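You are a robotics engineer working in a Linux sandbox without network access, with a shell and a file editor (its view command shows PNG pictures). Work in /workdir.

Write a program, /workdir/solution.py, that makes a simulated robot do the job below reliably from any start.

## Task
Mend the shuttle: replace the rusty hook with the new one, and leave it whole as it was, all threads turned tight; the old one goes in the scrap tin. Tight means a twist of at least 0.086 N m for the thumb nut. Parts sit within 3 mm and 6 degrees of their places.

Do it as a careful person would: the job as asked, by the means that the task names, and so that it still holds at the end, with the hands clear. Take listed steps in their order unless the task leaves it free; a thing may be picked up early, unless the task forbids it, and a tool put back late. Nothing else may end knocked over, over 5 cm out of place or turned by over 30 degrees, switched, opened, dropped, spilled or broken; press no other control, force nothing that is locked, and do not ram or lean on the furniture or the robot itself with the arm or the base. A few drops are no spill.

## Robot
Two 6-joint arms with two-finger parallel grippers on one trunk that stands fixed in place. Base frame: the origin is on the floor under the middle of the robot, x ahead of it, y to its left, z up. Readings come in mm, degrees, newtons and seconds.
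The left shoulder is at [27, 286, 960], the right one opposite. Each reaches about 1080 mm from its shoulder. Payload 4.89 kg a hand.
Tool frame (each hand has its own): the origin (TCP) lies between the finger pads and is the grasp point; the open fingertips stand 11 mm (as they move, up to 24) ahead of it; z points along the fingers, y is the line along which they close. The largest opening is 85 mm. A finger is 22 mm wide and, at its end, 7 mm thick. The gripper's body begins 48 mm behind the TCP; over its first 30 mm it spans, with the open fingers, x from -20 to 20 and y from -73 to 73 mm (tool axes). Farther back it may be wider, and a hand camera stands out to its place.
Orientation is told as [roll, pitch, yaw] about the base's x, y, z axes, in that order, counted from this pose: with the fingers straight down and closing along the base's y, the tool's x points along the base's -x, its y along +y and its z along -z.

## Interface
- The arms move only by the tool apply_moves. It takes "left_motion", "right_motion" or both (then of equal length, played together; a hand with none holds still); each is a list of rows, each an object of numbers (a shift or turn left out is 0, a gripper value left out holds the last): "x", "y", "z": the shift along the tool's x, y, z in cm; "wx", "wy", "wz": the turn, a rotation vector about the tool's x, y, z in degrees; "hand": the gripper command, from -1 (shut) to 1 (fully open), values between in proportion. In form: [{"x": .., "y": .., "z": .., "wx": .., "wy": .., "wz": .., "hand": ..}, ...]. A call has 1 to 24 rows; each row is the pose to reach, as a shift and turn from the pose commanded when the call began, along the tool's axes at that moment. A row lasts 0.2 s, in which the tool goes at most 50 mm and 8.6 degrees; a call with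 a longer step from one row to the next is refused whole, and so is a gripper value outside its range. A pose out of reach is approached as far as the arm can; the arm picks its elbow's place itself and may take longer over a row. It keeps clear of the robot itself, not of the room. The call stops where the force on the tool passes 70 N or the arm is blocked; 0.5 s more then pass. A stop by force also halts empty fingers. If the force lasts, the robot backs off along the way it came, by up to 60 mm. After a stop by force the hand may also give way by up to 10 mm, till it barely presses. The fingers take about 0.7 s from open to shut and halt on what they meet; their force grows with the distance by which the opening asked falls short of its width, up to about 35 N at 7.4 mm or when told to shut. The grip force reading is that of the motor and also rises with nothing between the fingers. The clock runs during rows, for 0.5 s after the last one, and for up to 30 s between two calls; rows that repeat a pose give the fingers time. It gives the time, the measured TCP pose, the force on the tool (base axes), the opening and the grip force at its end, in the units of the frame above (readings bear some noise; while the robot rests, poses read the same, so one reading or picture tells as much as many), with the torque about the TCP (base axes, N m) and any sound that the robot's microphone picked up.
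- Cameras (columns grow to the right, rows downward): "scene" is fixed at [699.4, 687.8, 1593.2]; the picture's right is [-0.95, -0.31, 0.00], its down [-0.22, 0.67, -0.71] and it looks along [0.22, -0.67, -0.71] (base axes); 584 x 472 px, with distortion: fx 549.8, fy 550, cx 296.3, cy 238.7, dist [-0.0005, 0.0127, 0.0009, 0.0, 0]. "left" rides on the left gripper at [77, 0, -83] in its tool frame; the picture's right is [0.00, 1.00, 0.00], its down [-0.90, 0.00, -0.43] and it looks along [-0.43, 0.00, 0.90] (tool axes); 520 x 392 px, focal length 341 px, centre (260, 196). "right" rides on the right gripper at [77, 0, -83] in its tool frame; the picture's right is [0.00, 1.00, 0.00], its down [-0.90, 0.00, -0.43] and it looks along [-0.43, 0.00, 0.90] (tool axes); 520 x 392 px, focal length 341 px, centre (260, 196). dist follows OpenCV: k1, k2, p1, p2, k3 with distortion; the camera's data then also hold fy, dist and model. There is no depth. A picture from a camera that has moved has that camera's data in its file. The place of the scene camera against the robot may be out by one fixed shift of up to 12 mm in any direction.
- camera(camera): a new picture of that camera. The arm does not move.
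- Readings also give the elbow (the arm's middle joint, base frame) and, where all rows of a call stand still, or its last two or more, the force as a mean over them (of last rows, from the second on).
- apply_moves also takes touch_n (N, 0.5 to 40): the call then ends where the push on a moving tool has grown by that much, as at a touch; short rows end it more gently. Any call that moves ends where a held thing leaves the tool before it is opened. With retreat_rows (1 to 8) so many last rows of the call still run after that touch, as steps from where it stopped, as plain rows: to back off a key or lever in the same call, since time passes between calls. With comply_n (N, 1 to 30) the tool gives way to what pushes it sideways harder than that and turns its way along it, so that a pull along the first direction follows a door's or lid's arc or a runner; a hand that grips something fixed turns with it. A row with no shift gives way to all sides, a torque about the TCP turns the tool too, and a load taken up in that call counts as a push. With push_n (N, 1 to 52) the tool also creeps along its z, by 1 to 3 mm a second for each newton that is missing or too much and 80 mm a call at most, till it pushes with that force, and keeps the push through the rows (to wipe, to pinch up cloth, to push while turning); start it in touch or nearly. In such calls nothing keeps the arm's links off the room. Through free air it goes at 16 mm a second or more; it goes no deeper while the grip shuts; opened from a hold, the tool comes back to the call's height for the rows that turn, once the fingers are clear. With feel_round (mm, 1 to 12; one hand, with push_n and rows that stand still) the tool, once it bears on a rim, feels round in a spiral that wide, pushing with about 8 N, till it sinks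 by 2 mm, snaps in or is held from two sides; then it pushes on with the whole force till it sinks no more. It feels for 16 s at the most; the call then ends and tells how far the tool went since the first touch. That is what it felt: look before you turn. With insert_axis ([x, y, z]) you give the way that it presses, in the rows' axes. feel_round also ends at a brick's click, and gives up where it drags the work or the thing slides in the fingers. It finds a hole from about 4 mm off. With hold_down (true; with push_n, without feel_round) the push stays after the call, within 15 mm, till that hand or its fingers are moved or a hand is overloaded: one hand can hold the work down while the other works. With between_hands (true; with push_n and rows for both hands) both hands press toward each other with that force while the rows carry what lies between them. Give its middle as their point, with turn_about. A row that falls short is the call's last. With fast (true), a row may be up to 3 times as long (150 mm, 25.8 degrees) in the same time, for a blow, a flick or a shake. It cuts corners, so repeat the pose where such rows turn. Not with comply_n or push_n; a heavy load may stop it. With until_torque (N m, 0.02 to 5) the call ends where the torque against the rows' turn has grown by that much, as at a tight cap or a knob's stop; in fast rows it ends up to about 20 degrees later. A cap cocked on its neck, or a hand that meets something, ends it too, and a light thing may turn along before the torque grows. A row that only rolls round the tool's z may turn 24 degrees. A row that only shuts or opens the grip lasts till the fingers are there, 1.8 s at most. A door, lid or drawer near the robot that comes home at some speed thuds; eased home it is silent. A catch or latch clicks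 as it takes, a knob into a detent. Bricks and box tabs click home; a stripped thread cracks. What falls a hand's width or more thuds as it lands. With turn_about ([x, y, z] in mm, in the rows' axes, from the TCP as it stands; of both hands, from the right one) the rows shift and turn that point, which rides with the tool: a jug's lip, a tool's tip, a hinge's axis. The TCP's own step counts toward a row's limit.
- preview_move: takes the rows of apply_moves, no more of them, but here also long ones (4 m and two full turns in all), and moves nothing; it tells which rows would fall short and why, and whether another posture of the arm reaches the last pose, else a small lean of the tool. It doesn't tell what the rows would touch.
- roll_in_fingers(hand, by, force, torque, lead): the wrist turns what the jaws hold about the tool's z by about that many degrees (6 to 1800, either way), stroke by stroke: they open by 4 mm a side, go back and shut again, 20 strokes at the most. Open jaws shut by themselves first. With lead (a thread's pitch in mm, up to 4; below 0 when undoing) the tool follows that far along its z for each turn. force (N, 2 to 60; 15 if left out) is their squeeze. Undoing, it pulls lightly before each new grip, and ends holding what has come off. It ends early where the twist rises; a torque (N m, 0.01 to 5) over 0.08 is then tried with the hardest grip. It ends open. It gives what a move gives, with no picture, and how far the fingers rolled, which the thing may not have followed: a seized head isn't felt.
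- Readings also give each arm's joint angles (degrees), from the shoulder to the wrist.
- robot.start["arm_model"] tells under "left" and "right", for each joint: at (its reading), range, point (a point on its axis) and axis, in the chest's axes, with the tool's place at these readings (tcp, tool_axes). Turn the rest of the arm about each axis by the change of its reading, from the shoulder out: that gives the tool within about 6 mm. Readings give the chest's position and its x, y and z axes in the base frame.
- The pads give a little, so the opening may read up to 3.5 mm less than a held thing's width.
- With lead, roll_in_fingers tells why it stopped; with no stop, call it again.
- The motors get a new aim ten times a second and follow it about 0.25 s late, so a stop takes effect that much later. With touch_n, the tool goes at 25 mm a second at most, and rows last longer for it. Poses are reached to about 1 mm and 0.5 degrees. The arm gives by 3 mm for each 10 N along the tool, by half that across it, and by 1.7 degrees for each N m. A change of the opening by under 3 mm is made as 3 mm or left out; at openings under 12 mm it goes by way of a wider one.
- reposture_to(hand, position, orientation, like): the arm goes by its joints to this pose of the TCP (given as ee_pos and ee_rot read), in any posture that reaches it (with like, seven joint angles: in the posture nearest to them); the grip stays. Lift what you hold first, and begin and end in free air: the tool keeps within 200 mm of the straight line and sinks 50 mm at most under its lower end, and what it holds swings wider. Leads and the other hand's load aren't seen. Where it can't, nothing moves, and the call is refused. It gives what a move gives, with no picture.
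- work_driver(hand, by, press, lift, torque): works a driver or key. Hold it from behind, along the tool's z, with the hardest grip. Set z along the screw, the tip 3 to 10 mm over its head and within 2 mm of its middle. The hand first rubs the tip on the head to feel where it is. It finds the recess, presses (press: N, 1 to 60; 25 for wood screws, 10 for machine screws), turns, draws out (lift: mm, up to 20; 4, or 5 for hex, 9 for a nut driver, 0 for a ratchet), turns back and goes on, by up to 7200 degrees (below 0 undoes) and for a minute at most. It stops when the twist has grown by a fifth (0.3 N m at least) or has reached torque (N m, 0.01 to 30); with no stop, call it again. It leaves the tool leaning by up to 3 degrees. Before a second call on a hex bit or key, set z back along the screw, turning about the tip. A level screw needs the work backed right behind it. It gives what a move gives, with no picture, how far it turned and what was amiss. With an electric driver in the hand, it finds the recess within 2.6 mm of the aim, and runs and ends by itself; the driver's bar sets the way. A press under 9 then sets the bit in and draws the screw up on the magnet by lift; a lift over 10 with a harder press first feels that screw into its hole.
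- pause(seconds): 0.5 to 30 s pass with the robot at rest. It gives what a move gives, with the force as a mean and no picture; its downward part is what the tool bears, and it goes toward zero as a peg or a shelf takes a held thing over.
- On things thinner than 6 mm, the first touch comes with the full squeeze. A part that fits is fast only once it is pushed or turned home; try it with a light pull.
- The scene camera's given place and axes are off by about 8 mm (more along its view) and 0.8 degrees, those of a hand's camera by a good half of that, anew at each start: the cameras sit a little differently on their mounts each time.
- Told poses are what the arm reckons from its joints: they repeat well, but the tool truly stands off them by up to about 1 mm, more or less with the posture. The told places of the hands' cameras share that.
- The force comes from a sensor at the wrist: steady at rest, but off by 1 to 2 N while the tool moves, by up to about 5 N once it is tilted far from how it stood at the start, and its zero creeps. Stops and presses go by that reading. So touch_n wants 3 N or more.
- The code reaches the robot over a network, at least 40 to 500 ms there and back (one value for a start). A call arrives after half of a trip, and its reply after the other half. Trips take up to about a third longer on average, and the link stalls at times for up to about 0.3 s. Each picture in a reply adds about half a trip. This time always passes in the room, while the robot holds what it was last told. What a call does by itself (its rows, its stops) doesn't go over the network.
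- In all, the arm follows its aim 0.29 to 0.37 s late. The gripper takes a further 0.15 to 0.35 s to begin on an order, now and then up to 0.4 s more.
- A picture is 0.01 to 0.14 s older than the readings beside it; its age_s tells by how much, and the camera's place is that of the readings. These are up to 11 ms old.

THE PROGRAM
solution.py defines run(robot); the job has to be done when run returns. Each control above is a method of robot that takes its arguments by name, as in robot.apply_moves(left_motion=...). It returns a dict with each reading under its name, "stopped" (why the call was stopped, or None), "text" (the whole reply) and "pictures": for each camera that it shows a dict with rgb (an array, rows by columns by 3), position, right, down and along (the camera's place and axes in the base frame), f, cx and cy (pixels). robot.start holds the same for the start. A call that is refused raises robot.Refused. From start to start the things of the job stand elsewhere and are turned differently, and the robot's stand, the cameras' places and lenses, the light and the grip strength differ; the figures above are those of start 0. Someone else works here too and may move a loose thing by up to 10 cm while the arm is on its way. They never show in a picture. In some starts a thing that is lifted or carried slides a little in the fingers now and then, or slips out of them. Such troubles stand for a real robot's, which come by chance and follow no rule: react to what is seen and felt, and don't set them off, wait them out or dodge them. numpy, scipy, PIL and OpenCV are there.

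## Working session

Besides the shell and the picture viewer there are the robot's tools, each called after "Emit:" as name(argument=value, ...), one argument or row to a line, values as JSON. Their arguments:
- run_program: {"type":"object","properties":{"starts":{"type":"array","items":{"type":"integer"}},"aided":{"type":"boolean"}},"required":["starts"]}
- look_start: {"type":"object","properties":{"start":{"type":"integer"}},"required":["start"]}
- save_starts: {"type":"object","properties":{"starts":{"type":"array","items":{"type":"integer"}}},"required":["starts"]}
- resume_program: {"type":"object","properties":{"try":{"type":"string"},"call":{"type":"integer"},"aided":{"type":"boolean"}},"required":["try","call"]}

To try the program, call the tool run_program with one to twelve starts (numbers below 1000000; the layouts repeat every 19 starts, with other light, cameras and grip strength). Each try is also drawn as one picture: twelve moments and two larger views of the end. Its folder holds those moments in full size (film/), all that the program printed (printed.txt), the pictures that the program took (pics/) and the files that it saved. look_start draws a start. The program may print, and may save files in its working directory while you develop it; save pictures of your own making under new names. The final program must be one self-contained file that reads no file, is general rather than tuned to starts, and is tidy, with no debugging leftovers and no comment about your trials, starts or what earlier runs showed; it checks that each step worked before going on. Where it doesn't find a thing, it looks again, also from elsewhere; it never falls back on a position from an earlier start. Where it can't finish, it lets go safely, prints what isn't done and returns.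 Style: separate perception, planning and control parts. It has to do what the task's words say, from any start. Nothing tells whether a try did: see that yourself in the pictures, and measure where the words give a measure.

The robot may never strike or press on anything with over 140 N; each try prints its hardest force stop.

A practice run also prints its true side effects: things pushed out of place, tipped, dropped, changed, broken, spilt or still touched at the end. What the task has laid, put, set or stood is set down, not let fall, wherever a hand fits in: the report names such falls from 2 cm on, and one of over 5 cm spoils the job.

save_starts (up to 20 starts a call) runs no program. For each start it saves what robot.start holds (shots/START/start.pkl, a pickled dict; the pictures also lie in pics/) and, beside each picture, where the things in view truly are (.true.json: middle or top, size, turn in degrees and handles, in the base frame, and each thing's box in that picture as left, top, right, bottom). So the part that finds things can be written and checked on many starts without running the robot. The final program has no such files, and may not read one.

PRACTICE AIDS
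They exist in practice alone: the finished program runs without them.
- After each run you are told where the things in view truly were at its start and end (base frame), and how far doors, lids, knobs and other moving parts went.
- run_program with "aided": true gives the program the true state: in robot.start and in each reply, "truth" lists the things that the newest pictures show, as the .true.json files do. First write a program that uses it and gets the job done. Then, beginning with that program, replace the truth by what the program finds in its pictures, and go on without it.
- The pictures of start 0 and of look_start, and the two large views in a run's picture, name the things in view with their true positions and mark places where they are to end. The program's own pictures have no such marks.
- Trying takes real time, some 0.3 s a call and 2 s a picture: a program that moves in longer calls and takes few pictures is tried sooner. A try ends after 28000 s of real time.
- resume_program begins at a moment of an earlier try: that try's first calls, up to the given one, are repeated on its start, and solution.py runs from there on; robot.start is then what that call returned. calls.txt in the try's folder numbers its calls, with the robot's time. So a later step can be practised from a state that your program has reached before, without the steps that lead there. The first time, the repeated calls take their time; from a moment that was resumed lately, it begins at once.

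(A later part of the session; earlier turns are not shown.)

```bash
cd /workdir; cat dev/ctx.sh dev/show.sh; for s in 173 177 182 179; do echo "=== $s"; grep -n '^>>\|^!!' runs/030_start$s/log.txt | cut -c1-220 | head -40; done
```

```text
#!/bin/bash
# ctx.sh run [before] [after] : context around mishaps
grep -n -B${2:-12} -A${3:-8} '^!!' /workdir/runs/$1/log.txt | sed -e 's/np.float64//g' -e 's/array//g' -e 's/  */ /g' -e 's/stopped in row [0-9]* ([a-z]* hand): /STOP /' | cut -c1-210
#!/bin/bash
# show.sh run from to
sed -n "$2,$3p" /workdir/runs/$1/log.txt | sed -e 's/np.float64//g' -e 's/array//g' -e 's/  */ /g' -e 's/stopped in row [0-9]* ([a-z]* hand): /STOP /' -e "s/'//g" -e 's/, /,/g' | cut -c1-${4:-200}
=== 173
43:>> DROP cover at [ -1.  55. 168.]
47:!! Mishap ("it isn't between the fingers",)
93:!! Mishap ('the hand met something on its way down',)
132:!! Mishap ('the hand met something on its way down',)
170:!! Mishap ('the hand met something on its way down',)
196:!! Mishap ('the hand met something on its way down',)
250:!! Mishap ('the hand met something on its way down',)
289:!! Mishap ('the hand met something on its way down',)
306:>> TIME
307:>> REAL 3625
=== 177
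43:>> DROP cover at [ -0. 110. 168.]
47:!! Mishap ("it isn't between the fingers",)
87:>> LANDED cover (array([ 64., 347.,  31.]), 13) found True [707.2 247.5 771.5] y4.0 t14 views 12 18
110:!! Mishap ('the hand met something on its way',)
112:!! Mishap ('the hand met something on its way',)
114:!! Mishap ('the hand met something on its way',)
116:!! Mishap ('the hand met something on its way',)
118:!! Mishap ('the hand met something on its way',)
120:!! Mishap ('the hand met something on its way',)
122:!! Mishap ('the hand met something on its way',)
124:!! Mishap ('the hand met something on its way',)
126:!! Mishap ('the hand met something on its way',)
128:!! Mishap ('the hand met something on its way',)
130:!! Mishap ('the hand met something on its way',)
132:!! Mishap ('the hand met something on its way',)
134:!! Mishap ('the hand met something on its way',)
136:!! Mishap ('the hand met something on its way',)
138:!! Mishap ('the hand met something on its way',)
140:!! Mishap ('the hand met something on its way',)
142:!! Mishap ('the hand met something on its way',)
144:!! Mishap ('the hand met something on its way',)
146:!! Mishap ('the hand met something on its way',)
147:!! Failure ("the cover couldn't be put in its place",)
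148:>> LOST cover the cover couldn't be put in its place
150:!! Mishap ('the hand met something on its way',)
152:!! Mishap ('the hand met something on its way',)
154:!! Mishap ('the hand met something on its way',)
164:>> REAL 676
=== 182
54:>> DONE cover
77:>> DROP bobbin case at [  0. 128.  87.]
81:!! Mishap ("it isn't between the fingers",)
96:>> LANDED bobbin case (array([  1., 129.,   9.]), 0) found True [695.8  78.  746.1] y-6.5 t0 views 17 19
113:!! Mishap ("it isn't between the fingers",)
295:!! Mishap ("it isn't between the fingers",)
470:!! Mishap ("it isn't between the fingers",)
612:!! Mishap ("it isn't between the fingers",)
705:!! Mishap ('the hand has no way to go',)
708:!! Mishap ('the hand has no way to go',)
711:!! Mishap ('the hand has no way to go',)
714:!! Mishap ('the hand has no way to go',)
717:!! Mishap ('the hand has no way to go',)
720:!! Mishap ('the hand has no way to go',)
723:!! Mishap ('the hand has no way to go',)
726:!! Mishap ('the hand has no way to go',)
729:!! Mishap ('the hand has no way to go',)
732:!! Mishap ('the hand has no way to go',)
735:!! Mishap ('the hand has no way to go',)
738:!! Mishap ('the hand has no way to go',)
741:!! Mishap ('the hand has no way to go',)
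744:!! Mishap ('the hand has no way to go',)
747:!! Mishap ('the hand has no way to go',)
749:!! Failure ("the bobbin case couldn't be put in its place",)
750:>> LOST bobbin case the bobbin case couldn't be put in its place
752:>> REAL 2519
=== 179
54:>> DONE cover
76:>> DROP bobbin case at [ -0. 128. 139.]
80:!! Mishap ("it isn't between the fingers",)
96:>> LANDED bobbin case (array([ -1., 114.,   7.]), 0) found True [794.   65.6 748.1] y2.9 t0 views 17 19
124:>> DONE bobbin case
138:>> DROP bobbin at [ -0. 128.  85.]
142:!! Mishap ("it isn't between the fingers",)
157:>> LANDED bobbin (array([ -1., 131.,   5.]), 0) found True [795.4  82.8 746.6] y-0.1 t0 views 25 27
183:>> DONE bobbin
200:>> DROP inner thumb nut at [ -1.  72. 137.]
204:!! Mishap ("it isn't between the fingers",)
217:>> LANDED inner thumb nut (array([ -6.,  15., 115.]), 98) found True [789.5 -32.6 855.7] y-12.1 t86 views 33 35
245:>> DONE inner thumb nut
261:>> DROP outer thumb nut at [ -1.  38. 139.]
265:!! Mishap ("it isn't between the fingers",)
296:>> LANDED outer thumb nut (array([ -0.,  38., 117.]), 0) found True [795.  -11.6 858.6] y0.1 t0 views 41 46
319:>> DONE outer thumb nut
333:>> DROP race ring at [ -1.  74. 134.]
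337:!! Mishap ("it isn't between the fingers",)
359:>> LANDED race ring (array([ -8.,   2., 111.]), 22) found True [786.9 -47.4 852.5] y7.9 t22 views 51 54
386:>> DONE race ring
400:>> DROP rusty hook at [  0.  91. 137.]
404:!! Mishap ("it isn't between the fingers",)
433:>> LANDED rusty hook (array([ -3.,  28., 117.]), 53) found True [792.4 -21.7 859. ] y18.5 t53 views 60 65
440:!! Failure ('no hand can get at the rusty hook',)
441:>> LOST rusty hook no hand can get at the rusty hook
447:>> REAL 1267
```

```bash
cd /workdir; grep -n '^>>\|^!!' runs/030_start176/log.txt | cut -c1-200 | tail -40; cat dev/wrap.py
```

```text
262:!! Mishap ("it hasn't come off its thread",)
286:>> DONE inner thumb nut
302:>> DROP outer thumb nut at [  0. 128. 132.]
306:!! Mishap ("it isn't between the fingers",)
322:>> LANDED outer thumb nut (array([-0., 89.,  6.]), 0) found True [795.1 -62.2 745.5] y0.2 t0 views 45 47
351:>> DONE outer thumb nut
374:>> DONE race ring
391:>> DROP rusty hook at [ 69. 169.  69.]
395:!! Mishap ("it isn't between the fingers",)
411:>> LANDED rusty hook (array([ 25., 144.,  10.]), 8) found True [819.6  -7.5 750.4] y-59.9 t8 views 56 58
444:>> DONE rusty hook
476:>> DROP new hook at [  0.  55. 138.]
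480:!! Mishap ("it isn't between the fingers",)
495:>> LANDED new hook (array([  0., 106.,   7.]), 0) found True [795.4 -45.  747.5] y-0.2 t0 views 67 69
523:>> DONE new hook
574:>> DROP race ring at [ -0. 128. 134.]
578:!! Mishap ("it isn't between the fingers",)
593:>> LANDED race ring (array([ -4., 128.,   4.]), 0) found True [791.3 -22.8 744. ] y8.1 t0 views 80 82
622:>> DONE race ring
659:>> DONE outer thumb nut
675:>> DROP inner thumb nut at [ -0. -37. 136.]
679:!! Mishap ("it isn't between the fingers",)
692:>> LANDED inner thumb nut (array([ -5.,  21., 115.]), 90) found True [ 789.2 -128.9  854.3] y10.8 t89 views 90 92
702:!! Mishap ("it isn't between the fingers",)
756:!! Mishap ('it slides past its thread, so it is upside down',)
851:>> DONE inner thumb nut
881:>> DONE bobbin
896:!! Mishap ("it isn't between the fingers",)
926:>> DROP bobbin case at [  0.  55. 138.]
930:!! Mishap ("it isn't between the fingers",)
946:>> LANDED bobbin case (array([ -1., 106.,   8.]), 0) found True [793.  -44.5 747.5] y10.9 t0 views 122 124
1003:>> DONE bobbin case
1019:>> DROP cover at [-160. -221.   84.]
1023:!! Mishap ("it isn't between the fingers",)
1039:>> LANDED cover (array([-141., -220.,   52.]), 90) found True [ 654.  -371.1  792. ] y-65.9 t90 views 133 135
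1093:!! Mishap ("it doesn't go into its seat",)
1127:!! Mishap ("it isn't between the fingers",)
1143:!! Failure ('no hand can get at the cover',)
1144:>> LOST cover no hand can get at the cover
1148:>> REAL 2790


# ---- development wrapper ----
import pickle as _pk, time as _time, traceback as _tb
_f=open('log.txt','w'); np.set_printoptions(suppress=True,precision=1)
def _log(*a): print(*a,file=_f,flush=True)
_st={'n':0,'truth':[],'calls':0,'job':None}
def _ps(p): return 'None' if p is None else '%s y%.1f t%.0f'%(np.round(p.p,1),p.yaw,p.tilt)
_call=Link.call
def _call2(s,control,**k):
    r=_call(s,control,**k); _st['calls']+=1
    side=k.get('hand') or ('left' if 'left_motion' in k else 'right'); R=s.reply
    ex=[l[:100] for l in R['text'].split('\n') if not l.startswith(('time_s','left_','right_','chest','left joints','right joints','stops so far')) and 'changed by as much' not in l]
    opt={a:b for a,b in k.items() if 'motion' not in a and a!='hand'}
    _log('      c%d %.0f %s %s %s w%.1f F%s T%.2f'%(_st['calls'],R['time_s'],side[0],R[side+'_ee_pos'],R[side+'_ee_rot'],R[side+'_width'],R[side+'_ft_force'],R[side+'_wrist_torque'][2]),opt or '',ex or '')
    return r
Link.call=_call2
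def _picture(s):
    r=s.link.robot.camera(camera=s.side); _st['calls']+=1; _st['n']+=1; pic=dict(r['pictures'][s.side]); rgb=pic.pop('rgb')
    _st['truth']=r.get('truth',[]); j=_st['job']; b=j.bench
    st=dict(machine=(b.machine.p,b.machine.R),parts={p.name:(p.pose and (p.pose.p,p.pose.R),p.last and (p.last.p,p.last.R),p.seated) for p in b.parts},tall=[t.outline for t in b.tall],
            load=j.held and j.held.part.name,hold=j.held and (j.held.hold.p,j.held.hold.R),mount=(s.mount.p,s.mount.R),worker=b.worker)
    import sys; fr=sys._getframe(1); names=[]
    while fr:
        if fr.f_code.co_name in('calibrate','survey','look_at_shuttle','search','inspect','approach','carry','set_down','fit','align_beak'): names.append(fr.f_code.co_name)
        fr=fr.f_back
    tag={'calibrate':'cal'}.get(names[0],names[0]) if names else 'x'
    _pk.dump(dict(pic=pic,side=s.side,p=s.tool.p,rpy=s.reading('ee_rot'),w=s.width,truth=_st['truth'],tag=tag,t=s.link.reply['time_s'],state=st),open('v%03d_%s.pkl'%(_st['n'],tag),'wb'))
    cv2.imwrite('v%03d_%s.png'%(_st['n'],tag),rgb[...,::-1]); _log('    v%03d %s c%d'%(_st['n'],tag,_st['calls']))
    return r['pictures'][s.side]
Arm.picture=_picture
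def _true(part,near):
    c=[t for t in _st['truth'] if (part.name.split()[-1] in t['name'] if 'hook' not in part.name else t['name']==part.name) and ('case' in t['name'])==('case' in part.name) and 'centre' in t]
    if not c: return ''
    t=min(c,key=lambda t:np.linalg.norm(np.array(t['centre'])-near)); return '| true %s y%.0f t%s'%(t['centre'],wrap(t['yaw']+90),t.get('tilt'))
def _trace(name,fmt):
    f=globals()[name]
    def g(*a,**k):
        t=_time.process_time(); r=f(*a,**k); _log('   ',name,fmt(r,*a),'(%.1fs)'%(_time.process_time()-t)); return r
    globals()[name]=g
_trace('confirm',lambda r,v,b,p,*a:'%s %s sc %s %s'%(p.name,_ps(r),r and '%.2f'%rate([v],p.kind.shape,r,b.things(p)).score,_true(p,p.pose.p)))
_trace('leads',lambda r,v,b,p,*a:'%s %s %s'%(p.name,'; '.join('%s %.2f'%(_ps(s.pose),s.score) for s in r[:2]),_true(p,p.last.p)))
_trace('locate',lambda r,v,f,b,p,*a:'%s %s %s'%(p.name,_ps(r and r.pose),r and '%.2f'%r.score))
_trace('measure_hold',lambda r,v,b,p,h:'%s %s -> %s world %s %s'%(p.name,np.round(h.p,1),r and np.round(r.p,1),_ps(r and v.tool*r),_true(p,v.tool.p)))
_trace('track_machine',lambda r,*a:_ps(r)+str([(t['centre'],t['yaw']) for t in _st['truth'] if 'machine' in t['name']]))
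_trace('find_machine',lambda r,*a:_ps(r))
_trace('plan_grasp',lambda r,b,p,*a:'%s %s'%(p.name,r and (r.side,np.round(r.tool.p,1),np.round(posture(r.side,r.tool).angles),r.opening)))
_transfer=Handler.transfer
def _transfer2(s,part,landing,put): _log('== %s %s'%(part.name,landing.__name__)); return _transfer(s,part,landing,put)
Handler.transfer=_transfer2
_init=Handler.__init__
def _init2(s,robot): _init(s,robot); _st['job']=s
Handler.__init__=_init2
for _c in (Mishap,Failure):
    def _mk(c):
        def i(s,*a): Exception.__init__(s,*a); _log('!! %s %s'%(c.__name__,a))
        c.__init__=i
    _mk(_c)
_sink=Mender.sink
def _sink2(s,tool): _log('    sink to',_ps(tool)); r=_sink(s,tool); _log('    sunk',r,np.round(s.arm.tool.p-tool.p,1)); return r
Mender.sink=_sink2
_run=run
def run(robot):
    try: _run(robot)
    except Exception: _log(_tb.format_exc()); raise
    _log('END')
```

```bash
cd /workdir; echo 177; dev/show.sh 030_start177 84 114 220; echo; echo 176; dev/show.sh 030_start176 1036 1148 200
```

```text
177
 v018 inspect c61
 leads cover [709. 249.7 759.9] y6.1 t0 0.40; [716.3 248.7 768.9] y-174.0 t90 0.39 | true [708.0,247.0,771.0] y-176 t13 (7.8s)
 locate cover [707.2 247.5 771.5] y4.0 t14 0.73 (21.7s)
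>> LANDED cover (([ 64.,347.,31.]),13) found True [707.2 247.5 771.5] y4.0 t14 views 12 18
 c62 297 l [708.8,276.2,909.5] [0.1,0.0,-89.8] w84.7 F[-0.6,0.6,0.7] T-0.03 
 c63 301 l [501.2,380.3,1089.9] [0.3,0.1,-0.3] w84.7 F[-0.3,-0.1,0.0] T-0.03 
 c64 305 r [643.1,-99.9,906.7] [0.1,0.3,90.3] w85.3 F[-0.6,0.1,-0.3] T0.00 
 c65 307 r [643.0,-100.1,906.6] [0.2,0.4,90.3] w70.4 F[-0.9,0.2,-0.4] T-0.01 
 c66 308 r [644.3,-100.2,902.3] [-0.2,0.0,89.8] w70.4 F[-0.6,0.3,0.3] T0.00 {touch_n: 6} 
 v019 look_at_shuttle c67
 track_machine [644.1 -99.5 739.9] y-0.0 t0[([714.0,-240.0,807.0],-90.0)] (0.4s)
 plan_grasp cover (left,([707.4,249.2,782. ]),([ 2.,6.,94.]),71.0) (1.0s)
 c68 312 r [644.5,-100.2,908.7] [-0.2,0.0,89.8] w70.4 F[-0.4,-0.1,-0.4] T-0.01 
 c69 315 r [499.6,-380.3,1089.7] [0.3,-0.2,0.1] w70.4 F[-0.2,0.7,-0.7] T-0.02 
 c70 317 r [499.6,-380.2,1089.7] [0.2,-0.1,0.2] w85.3 F[-0.2,0.6,-0.5] T-0.02 
 c71 321 l [706.6,249.0,910.1] [1.8,5.9,93.7] w84.7 F[-0.6,1.1,0.9] T-0.01 
 c72 323 l [707.0,248.8,910.2] [1.8,5.9,93.6] w70.7 F[-1.0,1.3,0.8] T0.00 
 c73 328 l [708.0,249.2,817.4] [1.8,5.9,93.6] w70.7 F[-0.5,0.4,1.1] T0.01 {touch_n: 6} 
 v020 approach c74
 confirm cover [707.7 246.5 771.5] y4.7 t14 sc 0.76 | true [708.0,247.0,771.0] y-176 t13 (0.1s)
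 c75 332 l [708.0,249.0,781.6] [1.4,5.6,94.6] w70.7 F[-0.3,0.7,1.4] T0.01 {touch_n: 5} 
 c76 334 l [707.9,248.9,782.1] [1.5,5.5,94.6] w58.5 F[-1.1,0.3,1.3] T0.01 
 c77 338 l [707.7,249.1,815.1] [1.6,5.4,94.6] w58.5 F[-0.5,0.9,-0.3] T-0.03 {touch_n: 40} 
 c78 343 l [492.0,27.4,815.4] [0.0,-7.8,90.1] w58.1 F[-0.4,0.9,0.6] T-0.02 
 c79 344 l [490.8,28.6,798.3] [-0.3,-8.1,90.1] w58.1 F[-0.7,0.6,0.7] T-0.02 
 c80 348 l [491.3,-248.1,797.4] [0.1,-8.0,90.1] w58.1 F[-0.4,0.9,-0.3] T-0.02 [left hand out of reach,approached as far as the arm can: row 15 (row 15: the arm would meet the oth]
!! Mishap (the hand met something on its way,)
 c81 350 l [491.4,-248.0,797.6] [0.0,-8.0,90.1] w58.1 F[-0.4,0.9,-0.1] T-0.03 [left hand out of reach,approached as far as the arm can: row 1 (row 1: the arm would meet the other]
!! Mishap (the hand met something on its way,)
 c82 351 l [491.4,-248.0,797.6] [0.0,-8.0,90.1] w58.1 F[-0.5,0.8,-0.1] T-0.03 [left hand out of reach,approached as far as the arm can: row 1 (row 1: the arm would meet the other]
!! Mishap (the hand met something on its way,)

176
 v135 inspect c773
 leads cover [ 653.8 -370.9 792. ] y-129.5 t90 0.86; [ 673.3 -363.6 769. ] y-90.0 t90 0.30 | true [654.0,-371.0,792.0] y0 t90 (15.8s)
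 locate cover [ 654. -371.1 792. ] y-65.9 t90 0.82 (2.1s)
>> LANDED cover (([-141.,-220.,52.]),90) found True [ 654. -371.1 792. ] y-65.9 t90 views 133 135
 plan_grasp cover (right,([ 653.9,-373.9,835.9]),([ 0.,-22.,89.]),71.0) (0.2s)
 c774 2594 r [654.2,-371.9,911.6] [0.0,-0.1,0.2] w85.2 F[1.3,0.9,0.9] T-0.02 
 c775 2598 r [653.6,-373.6,910.5] [-0.3,-21.9,89.4] w85.2 F[0.7,2.4,2.0] T0.06 
 c776 2600 r [653.5,-373.6,910.5] [-0.2,-21.9,89.3] w71.3 F[1.0,2.4,1.8] T0.07 
 c777 2602 r [653.7,-373.5,871.1] [-0.2,-21.9,89.3] w71.3 F[0.8,2.1,2.3] T0.05 {touch_n: 6} 
 v136 approach c778
 confirm cover [ 654. -371.1 792. ] y-78.6 t90 sc 0.61 | true [654.0,-371.0,792.0] y0 t90 (0.1s)
 c779 2605 r [653.9,-373.6,836.3] [0.3,-22.0,90.0] w71.3 F[0.9,2.3,2.3] T0.06 {touch_n: 5} 
 c780 2608 r [653.8,-373.7,836.5] [0.2,-22.0,90.0] w58.0 F[0.5,2.6,4.6] T0.07 
 c781 2610 r [653.8,-374.0,866.4] [0.3,-22.0,90.0] w58.0 F[1.0,1.6,1.3] T0.06 {touch_n: 40} 
 c782 2614 r [642.2,-373.7,867.5] [-0.1,58.0,89.9] w58.0 F[1.4,-2.1,0.9] T-0.15 
 c783 2616 r [641.6,-374.3,806.6] [-0.1,57.9,89.9] w58.0 F[1.9,-2.1,1.4] T-0.24 
 c784 2618 r [641.3,-317.0,806.8] [0.0,57.9,89.9] w58.0 F[1.4,-2.9,1.1] T-0.17 
 v137 carry c785
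 measure_hold cover [14.2 -0. 42. ] -> [14.3 -0. 42.3] world [ 641.3 -360.4 796.4] y-0.1 t10 | true [641.0,-360.0,796.0] y-180 t170 (0.2s)
 c786 2622 r [641.5,-317.2,778.9] [0.2,58.3,90.6] w58.0 F[1.6,-2.2,2.9] T-0.16 {touch_n: 4} 
 c787 2624 r [641.4,-317.2,778.9] [0.2,58.3,90.6] w70.1 F[1.1,-2.1,1.8] T-0.12 
 c788 2626 r [641.9,-317.7,813.8] [0.2,58.3,90.6] w70.1 F[1.1,-2.0,0.9] T-0.12 
 v138 set_down c789
 confirm cover [ 641.7 -360.2 760. ] y0.7 t0 sc 0.65 | true [642.0,-359.0,760.0] y-179 t180 (0.2s)
 plan_grasp cover (right,([ 641.7,-360.2,769.2]),([-0.,0.,91.]),71.0) (0.6s)
 c790 2629 r [641.7,-317.3,911.4] [0.2,58.2,90.6] w70.1 F[1.4,-2.1,0.8] T-0.15 
 c791 2631 r [641.4,-360.7,910.8] [-0.1,-0.1,90.5] w70.1 F[1.4,1.3,1.6] T0.01 
 c792 2636 r [641.8,-360.3,804.1] [0.0,-0.1,90.5] w70.1 F[1.4,1.2,2.4] T0.03 {touch_n: 6} 
 v139 approach c793
 confirm cover [ 641.7 -359.6 760. ] y0.7 t0 sc 0.65 | true [642.0,-359.0,760.0] y-179 t180 (0.2s)
 c794 2640 r [641.2,-359.8,769.0] [0.1,-0.1,91.0] w70.1 F[1.6,1.0,2.6] T0.02 {touch_n: 5} 
 c795 2642 r [641.3,-359.8,769.2] [0.1,-0.1,91.0] w58.0 F[1.6,1.3,2.4] T0.03 
 c796 2645 r [641.9,-359.2,797.3] [0.1,-0.1,91.0] w58.0 F[1.9,1.3,0.9] T0.01 {touch_n: 40} 
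 c797 2649 r [640.7,-23.5,795.2] [0.1,-0.1,91.1] w58.0 F[1.1,0.7,1.5] T0.02 
 c798 2650 r [641.8,-22.8,805.3] [0.0,-0.1,91.0] w58.0 F[1.3,1.2,0.6] T0.00 
 c799 2653 r [793.5,-22.4,805.1] [-0.1,0.4,90.0] w58.0 F[0.4,1.2,1.4] T0.01 
 c800 2655 r [794.7,-22.6,917.7] [0.1,-0.1,90.0] w58.0 F[1.8,1.2,0.9] T0.02 
 c801 2658 r [795.2,-151.1,917.2] [0.1,-0.1,90.0] w58.0 F[1.3,1.4,1.1] T0.01 
 v140 carry c802
 measure_hold cover [-0.1 -0. 9. ] -> [-0.2 0. 8.9] world [ 795.1 -150.8 908.3] y-0.1 t0 | true [795.0,-151.0,908.0] y-180 t180 (0.3s)
 c803 2660 r [794.8,-150.3,896.2] [0.1,-0.1,90.5] w58.0 F[1.4,1.0,1.7] T0.03 {touch_n: 5} 
 sink to [ 794.5 -150.7 860. ] y90.2 t180
 c804 2664 r [794.8,-150.2,893.4] [0.1,-0.1,90.5] w58.0 F[1.2,1.3,4.9] T0.04 {push_n: 5,comply_n: 2} 
 c805 2667 r [794.8,-150.2,893.4] [0.1,-0.1,90.5] w58.0 F[1.1,1.2,4.8] T0.03 {push_n: 5,comply_n: 2} 
 c806 2685 r [792.1,-150.9,893.5] [-0.1,0.1,89.1] w58.0 F[3.2,-2.3,9.1] T0.03 {push_n: 8,feel_round: 3} [the right tool went since the first touch: [-2.8,-0.6,0.0]]
 sunk False [-2.4 -0.2 33.5]
 c807 2687 r [791.0,-148.8,913.2] [-0.2,0.0,90.4] w58.0 F[1.3,1.1,1.1] T0.00 {touch_n: 40} 
 c808 2688 r [792.0,-152.0,917.9] [-0.2,0.1,89.3] w58.0 F[0.9,1.2,1.1] T0.02 {touch_n: 40} 
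 c809 2690 r [794.7,-149.9,917.3] [0.2,0.4,89.8] w58.0 F[0.8,1.1,1.3] T0.02 
 v141 carry c810
 measure_hold cover [-0.2 0. 8.9] -> [-0.2 0. 9.1] world [ 794.7 -149.7 908.2] y-0.4 t0 | true [795.0,-149.0,908.0] y-180 t180 (0.2s)
 c811 2692 r [794.1,-150.8,896.1] [0.1,-0.3,90.3] w58.0 F[1.4,1.6,1.8] T0.01 {touch_n: 5} 
 sink to [ 794.5 -150.7 860.1] y90.3 t180
 c812 2696 r [794.3,-150.8,893.4] [0.1,-0.3,90.3] w58.0 F[1.0,1.7,5.0] T0.03 {push_n: 5,comply_n: 2} 
 c813 2699 r [794.3,-150.8,893.4] [0.1,-0.3,90.3] w58.0 F[1.3,1.2,4.8] T0.04 {push_n: 5,comply_n: 2} 
 c814 2717 r [791.4,-151.3,893.7] [-0.1,-0.2,89.3] w58.0 F[1.6,-2.9,9.5] T0.04 {push_n: 8,feel_round: 3} [the right tool went since the first touch: [-2.8,-0.4,0.0]]
 sunk False [-3.1 -0.6 33.6]
!! Mishap ("it doesnt go into its seat",)
 c815 2720 r [790.6,-149.2,913.3] [-0.2,-0.2,90.3] w58.0 F[1.4,1.4,1.1] T0.01 {touch_n: 40} 
 c816 2721 r [791.1,-151.7,917.8] [0.4,-0.2,89.4] w58.0 F[1.6,1.4,1.1] T0.02 {touch_n: 40} 
 c817 2723 r [794.0,-23.4,918.2] [-0.4,-0.6,89.5] w58.0 F[1.5,0.8,1.6] T0.02 
 c818 2726 r [794.4,-22.7,805.7] [-0.2,0.1,89.0] w58.0 F[1.1,1.6,1.9] T0.02 
 c819 2728 r [641.9,-22.7,805.8] [0.2,-0.1,90.5] w58.0 F[1.6,1.6,1.6] T0.03 
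 c820 2729 r [640.7,-22.6,797.0] [0.0,0.2,90.0] w58.0 F[1.1,1.4,1.6] T0.03 
 c821 2734 r [642.8,-361.1,796.3] [0.0,0.0,90.5] w58.0 F[1.2,1.5,1.7] T0.00 
 v142 carry c822
 measure_hold cover [-0.2 0. 9.1] -> [-0.3 0. 9. ] world [ 642.8 -360.8 787.3] y0.5 t0 | true [643.0,-361.0,787.0] y-180 t180 (0.3s)
 c823 2738 r [641.5,-361.0,769.2] [0.0,-0.1,90.0] w58.0 F[1.4,1.4,2.3] T0.04 {touch_n: 4} 
 c824 2739 r [641.5,-361.0,769.2] [0.0,-0.1,90.0] w70.7 F[1.4,1.5,2.1] T0.04 
 c825 2741 r [641.4,-360.9,804.3] [0.0,-0.1,90.0] w70.7 F[1.5,1.3,1.6] T0.01 
 v143 set_down c826
 confirm cover [ 641.5 -360.8 760. ] y-0.1 t0 sc 0.66 | true [642.0,-361.0,760.0] y-180 t180 (0.3s)
 c827 2744 r [641.5,-360.9,908.7] [0.0,-0.1,90.0] w70.7 F[1.2,1.3,1.4] T0.01 
 c828 2746 r [794.3,-149.9,908.7] [0.0,0.0,90.1] w70.7 F[1.7,1.0,2.1] T0.01 
 c829 2748 r [794.9,-150.8,901.8] [0.0,-0.1,90.0] w70.7 F[1.3,1.4,2.4] T0.03 {touch_n: 6} 
 v144 look_at_shuttle c830
 track_machine [ 794.3 -150.5 740. ] y-0.0 t0[([864.0,-290.0,807.0],-90.0)] (0.3s)
 plan_grasp cover (right,([ 641.5,-360.8,769.2]),([ 0.,0.,90.]),71.0) (0.7s)
 c831 2750 r [795.2,-150.7,909.1] [0.0,-0.1,90.0] w70.7 F[1.3,0.9,1.3] T0.01 
 c832 2753 r [641.2,-361.3,908.8] [0.0,-0.1,90.0] w70.7 F[1.6,1.5,1.6] T0.01 
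 c833 2758 r [641.8,-361.3,804.4] [0.0,-0.1,90.0] w70.7 F[1.3,1.1,2.2] T0.03 {touch_n: 6} 
 v145 approach c834
 confirm cover [ 641.6 -360.6 760. ] y-0.1 t0 sc 0.66 | true [642.0,-361.0,760.0] y-180 t180 (0.2s)
 c835 2761 r [641.7,-360.9,769.3] [-0.2,0.3,90.0] w70.7 F[1.7,1.2,2.6] T0.01 {touch_n: 5} 
 c836 2763 r [641.8,-360.9,769.5] [-0.2,0.3,90.0] w58.0 F[1.7,1.2,2.8] T0.00 
 c837 2766 r [641.3,-360.9,797.3] [-0.2,0.3,90.0] w58.0 F[1.3,1.6,1.1] T0.00 {touch_n: 40} 
 c838 2771 r [642.1,-22.2,798.1] [-0.2,0.5,90.0] w57.7 F[1.0,0.4,2.5] T0.00 
 c839 2772 r [642.0,-22.1,804.3] [0.1,0.0,90.0] w57.7 F[1.6,1.3,1.3] T0.01 
 c840 2774 r [790.7,-21.5,805.4] [0.5,0.2,88.8] w57.4 F[-9.5,5.3,2.2] T-0.67 
 c841 2776 r [794.8,-23.4,847.9] [-0.4,-0.1,90.2] w30.1 F[1.7,1.0,1.9] T0.01 [STOP the held thing left the tool; the commanded pose is now the measured ]
 c842 2778 r [794.9,-23.4,847.9] [-0.4,-0.1,90.2] w0.0 F[1.3,1.1,2.1] T0.01 {seconds: 1.5} 
!! Mishap ("it isnt between the fingers",)
 c843 2781 r [795.1,-23.8,929.5] [-0.4,-0.1,90.2] w0.0 F[1.2,1.3,1.9] T0.01 
 c844 2783 r [795.1,-23.8,929.4] [-0.4,-0.1,90.2] w84.9 F[0.9,1.3,1.8] T0.02 
 v146 search c845
 leads cover [798.8 -49.4 760. ] y155.2 t180 0.91; [798.7 -49.4 760. ] y-24.7 t0 0.58 | true [799.0,-49.0,760.0] y155 t180 (16.3s)
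 c846 2801 r [798.2,-49.5,909.7] [0.0,0.1,89.8] w84.9 F[1.2,1.7,2.3] T0.02 
 c847 2805 r [798.7,-49.0,839.4] [0.0,0.1,89.9] w84.9 F[1.2,1.2,2.5] T0.02 {touch_n: 6} 
 v147 inspect c848
 leads cover [798.6 -49.1 760. ] y155.2 t180 0.91; [798.6 -49.1 760. ] y-24.8 t0 0.57 | true [799.0,-49.0,760.0] y155 t180 (19.7s)
 c849 2827 r [798.8,-49.3,909.0] [0.0,0.1,89.9] w84.9 F[1.6,1.5,1.7] T0.01 
 c850 2830 r [799.0,-49.6,908.6] [0.0,-0.1,0.0] w84.9 F[1.4,1.2,2.0] T0.01 
 c851 2832 r [798.7,-49.3,885.4] [0.0,-0.1,0.1] w84.9 F[1.4,1.1,2.4] T0.04 {touch_n: 6} 
 v148 inspect c852
 leads cover [798.5 -48.9 760. ] y155.2 t180 0.83; [790.1 -45. 769. ] y-24.8 t90 0.60 | true [799.0,-49.0,760.0] y155 t180 (21.9s)
 locate cover [798.6 -49. 760. ] y155.2 t180 0.87 (2.1s)
 plan_grasp cover None (0.0s)
!! Failure (no hand can get at the cover,)
>> LOST cover no hand can get at the cover
 c853 2858 r [798.9,-49.7,908.3] [0.0,-0.1,0.1] w84.9 F[1.2,1.0,1.9] T0.01 
 c854 2862 r [500.3,-380.3,1089.9] [0.1,-0.1,0.1] w84.9 F[1.3,1.4,1.9] T0.01 
END
>> REAL 2790
```

```bash
cd /workdir; echo 182; dev/show.sh 030_start182 94 180 200
```

```text
182
 leads bobbin case [695.2 78. 746.1] y162.5 t180 0.68; [695.4 78.2 746.1] y-1.2 t0 0.68 | true [696.0,79.0,748.0] y-7 t0 (4.7s)
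 locate bobbin case [695.8 78. 746.1] y-6.5 t0 0.75 (1.5s)
>> LANDED bobbin case (([ 1.,129.,9.]),0) found True [695.8 78. 746.1] y-6.5 t0 views 17 19
 c70 157 r [695.6,77.8,907.7] [0.3,0.1,-0.1] w84.8 F[0.2,-0.5,-0.2] T0.00 
 c71 161 r [695.2,-50.6,907.4] [-0.2,0.1,90.1] w84.8 F[-0.2,0.4,0.2] T0.00 
 c72 162 r [695.1,-50.5,907.3] [-0.2,0.1,90.0] w70.0 F[-0.4,0.5,0.0] T0.01 
 c73 164 r [693.9,-50.2,900.3] [-0.2,0.1,90.0] w70.0 F[0.0,-0.2,-0.3] T0.00 {touch_n: 6} 
 v020 look_at_shuttle c74
 track_machine [694.4 -50. 738.6] y-0.1 t0[([764.0,-190.0,807.0],-90.0)] (0.3s)
 plan_grasp bobbin case (right,([695.8,78. ,765.2]),([ 0.,-0.,129.]),37.0) (0.4s)
 c75 166 r [694.1,-50.2,908.0] [-0.3,0.1,90.0] w70.0 F[0.0,0.7,-0.3] T-0.01 
 c76 168 r [695.8,78.1,907.3] [0.3,-0.5,128.4] w70.0 F[0.3,-0.3,0.5] T-0.01 
 c77 170 r [695.8,78.0,907.2] [0.2,-0.5,128.4] w36.8 F[0.3,-0.4,0.4] T0.00 
 c78 176 r [696.1,77.8,800.1] [-0.1,0.1,128.9] w36.8 F[-0.3,0.4,0.4] T-0.01 {touch_n: 6} 
 v021 approach c79
 confirm bobbin case None sc None (0.1s)
 c80 179 r [695.6,77.6,765.1] [-0.1,0.1,128.4] w36.8 F[0.6,-0.3,1.0] T0.00 {touch_n: 5} 
 c81 181 r [695.6,77.6,765.1] [-0.1,0.0,128.4] w0.0 F[0.3,-0.1,1.1] T0.00 
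 c82 183 r [695.6,77.6,765.1] [-0.1,0.0,128.4] w0.0 F[0.2,-0.2,1.0] T0.01 {seconds: 1.5} 
!! Mishap ("it isnt between the fingers",)
 c83 186 r [695.9,77.9,908.0] [-0.1,0.0,128.4] w0.0 F[-0.6,0.3,-0.3] T-0.01 
 c84 188 r [696.1,77.9,915.7] [0.1,0.2,89.8] w0.0 F[0.0,0.4,-0.6] T0.01 
 c85 190 r [696.1,77.9,915.6] [0.1,0.2,89.9] w85.2 F[-0.1,0.4,-0.5] T0.01 
 v022 search c86
 leads bobbin case [779.7 -6.1 861.1] y-1.8 t90 0.86; [674.6 -2.3 841.1] y178.1 t90 0.80 (4.8s)
 c87 198 r [779.1,-6.0,940.8] [0.1,0.1,89.9] w85.2 F[0.0,-0.1,-0.8] T0.01 
 v023 inspect c88
 leads bobbin case [719.3 -82. 841.1] y80.2 t90 0.44; [788.2 73. 766.4] y-154.7 t90 0.43 (3.6s)
 c89 206 r [780.1,-6.5,941.4] [-0.2,-0.1,-0.5] w85.2 F[-0.1,-0.3,-0.1] T-0.02 
 v024 inspect c90
 leads bobbin case [717. -17.7 841.1] y-82.6 t90 0.58; [717.3 -16.8 841.1] y-74.3 t90 0.53 (4.1s)
 locate bobbin case [719.2 -82.9 839.8] y3.6 t96 0.55 (5.1s)
 c91 219 r [779.5,-6.0,941.1] [0.0,0.0,-90.0] w85.2 F[0.2,-0.3,-0.5] T0.01 
 v025 inspect c92
 leads bobbin case [786.4 79.9 761.4] y83.3 t180 0.55; [711.9 -64.2 841.1] y-110.8 t90 0.50 (2.7s)
 locate bobbin case [695. -50.3 855.1] y57.0 t0 0.45 (4.7s)
 c93 233 r [679.5,-1.8,921.9] [0.3,-0.3,82.1] w85.2 F[0.9,-0.3,0.5] T0.01 
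 c94 234 r [674.1,-3.0,920.9] [-0.3,0.1,89.8] w85.2 F[0.6,0.4,0.3] T-0.01 
 v026 inspect c95
 leads bobbin case [670.1 -15.3 841.1] y-7.8 t90 0.53; [777.4 64.6 766.4] y157.1 t90 0.53 (5.0s)
 c96 244 r [674.5,-2.5,921.1] [-0.2,0.0,-0.1] w85.2 F[0.3,0.7,-0.3] T-0.01 
 v027 inspect c97
 leads bobbin case [773.3 78.9 761.4] y-7.1 t0 0.55; [769.1 70.8 766.4] y143.8 t90 0.52 (4.4s)
 locate bobbin case [693.9 -50.3 855.1] y-6.3 t0 0.39 (4.4s)
 c98 256 r [675.1,-1.7,921.0] [-0.1,0.1,-90.0] w85.2 F[-0.2,0.3,0.9] T0.00 
 v028 inspect c99
 leads bobbin case [ 647.2 -133.1 841.1] y-91.8 t90 0.63; [712.5 -94.8 841.1] y101.0 t90 0.48 (4.2s)
 locate bobbin case [ 650.9 -132. 836. ] y93.3 t104 0.50 (7.7s)
 c100 275 r [694.1,74.2,908.7] [0.1,-0.3,82.1] w85.2 F[-0.1,-0.2,-0.5] T0.00 
 c101 276 r [695.7,77.1,906.4] [-0.2,0.0,89.5] w85.2 F[-0.1,0.1,0.3] T0.02 
 c102 281 r [695.2,78.1,826.8] [-0.2,0.0,90.0] w85.2 F[0.0,0.2,-0.1] T0.02 {touch_n: 6} 
 v029 inspect c103
 leads bobbin case [657.6 -0.4 841.1] y-6.7 t90 0.65; [783. 80.9 750.4] y127.9 t180 0.60 (5.9s)
 c104 290 r [696.2,78.6,907.5] [0.1,0.3,90.0] w85.2 F[0.2,-0.2,-0.4] T0.00 
 c105 293 r [695.3,77.2,906.9] [-0.2,0.0,0.0] w85.2 F[0.0,0.0,0.1] T0.01 
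 c106 297 r [695.3,77.9,843.7] [0.5,-0.1,0.1] w85.2 F[0.6,0.3,0.1] T0.01 {touch_n: 6} 
 v030 inspect c107
 leads bobbin case [769.3 84.2 761.4] y26.1 t0 0.49; [768.8 84.3 761.4] y99.6 t180 0.45 | true [709.0,-17.0,748.0] y-4 t0 (5.0s)
 locate bobbin case [659. -0.5 833.8] y-87.1 t91 0.43 (5.9s)
 c108 310 r [695.5,78.0,907.3] [0.5,-0.1,0.1] w85.2 F[0.1,0.5,-0.4] T-0.01 
 c109 314 r [695.6,78.2,907.6] [0.1,-0.1,-90.3] w85.2 F[-0.3,0.2,-0.6] T0.01 
 c110 318 r [695.1,78.1,825.8] [0.1,-0.1,-90.3] w85.2 F[0.4,0.1,-0.8] T-0.01 {touch_n: 6} 
 v031 inspect c111
 leads bobbin case [782.7 84.9 750.4] y127.0 t180 0.55; [782.2 85.4 750.4] y-21.8 t0 0.51 | true [709.0,-17.0,748.0] y-4 t0 (1.3s)
 locate bobbin case [659. -0.5 833.8] y-87.1 t91 0.43 (7.0s)
 c112 330 r [695.5,78.3,907.8] [-0.1,-0.2,-90.3] w85.2 F[-0.7,0.2,-0.4] T-0.02 
 c113 333 r [696.0,77.3,915.5] [0.0,-0.2,-0.1] w85.2 F[-0.4,0.1,-0.3] T-0.01 
 v032 search c114
 leads bobbin case [742.1 -31. 841.1] y134.1 t90 0.65; [759.7 -48.7 819.1] y134.6 t90 0.59 (4.0s)
 c115 342 r [741.5,-31.2,921.1] [0.0,-0.2,90.1] w85.2 F[0.3,0.5,-0.1] T0.00 
 v033 inspect c116
 leads bobbin case [721.4 -27.3 841.1] y98.1 t90 0.59; [721.4 -27.1 841.1] y116.6 t90 0.59 (4.3s)
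 c117 350 r [742.1,-30.6,920.9] [0.1,0.1,-0.2] w85.2 F[-0.2,0.5,-0.8] T-0.02 
 v034 inspect c118
 leads bobbin case [777.1 77.8 761.4] y98.5 t180 0.49; [776.7 77.1 761.4] y39.7 t0 0.46 (4.3s)
 locate bobbin case [694.2 -50.7 855.1] y49.3 t0 0.39 (4.8s)
 c119 364 r [742.5,-31.0,921.0] [0.0,0.0,-90.4] w85.2 F[-0.1,0.1,0.0] T0.01 
 v035 inspect c120
 leads bobbin case [723.1 -15.6 841.1] y-86.8 t90 0.58; [723.2 -15.6 841.1] y-84.7 t90 0.58 (4.5s)
 locate bobbin case [694.5 -50.1 855.1] y-64.0 t0 0.41 (6.8s)
 c121 381 r [759.1,-47.8,908.1] [0.0,0.1,82.2] w85.2 F[-0.3,0.2,-0.4] T-0.01 
 c122 382 r [759.4,-48.5,906.9] [0.0,0.1,89.6] w85.2 F[-0.1,0.6,-0.1] T0.00 
 c123 384 r [759.5,-48.6,899.9] [0.0,0.1,90.1] w85.2 F[0.3,0.2,0.6] T0.00 {touch_n: 6} 
 v036 inspect c124
 leads bobbin case [722. -26.7 841.1] y-58.0 t90 0.50; [722.3 -26.5 841.1] y-81.4 t90 0.49 (2.6s)
 c125 389 r [759.4,-48.6,906.9] [0.0,0.1,90.1] w85.2 F[0.6,-0.1,-1.1] T-0.01 
 c126 392 r [759.6,-49.0,906.8] [0.1,0.0,0.0] w85.2 F[0.0,0.2,0.2] T0.00 
```

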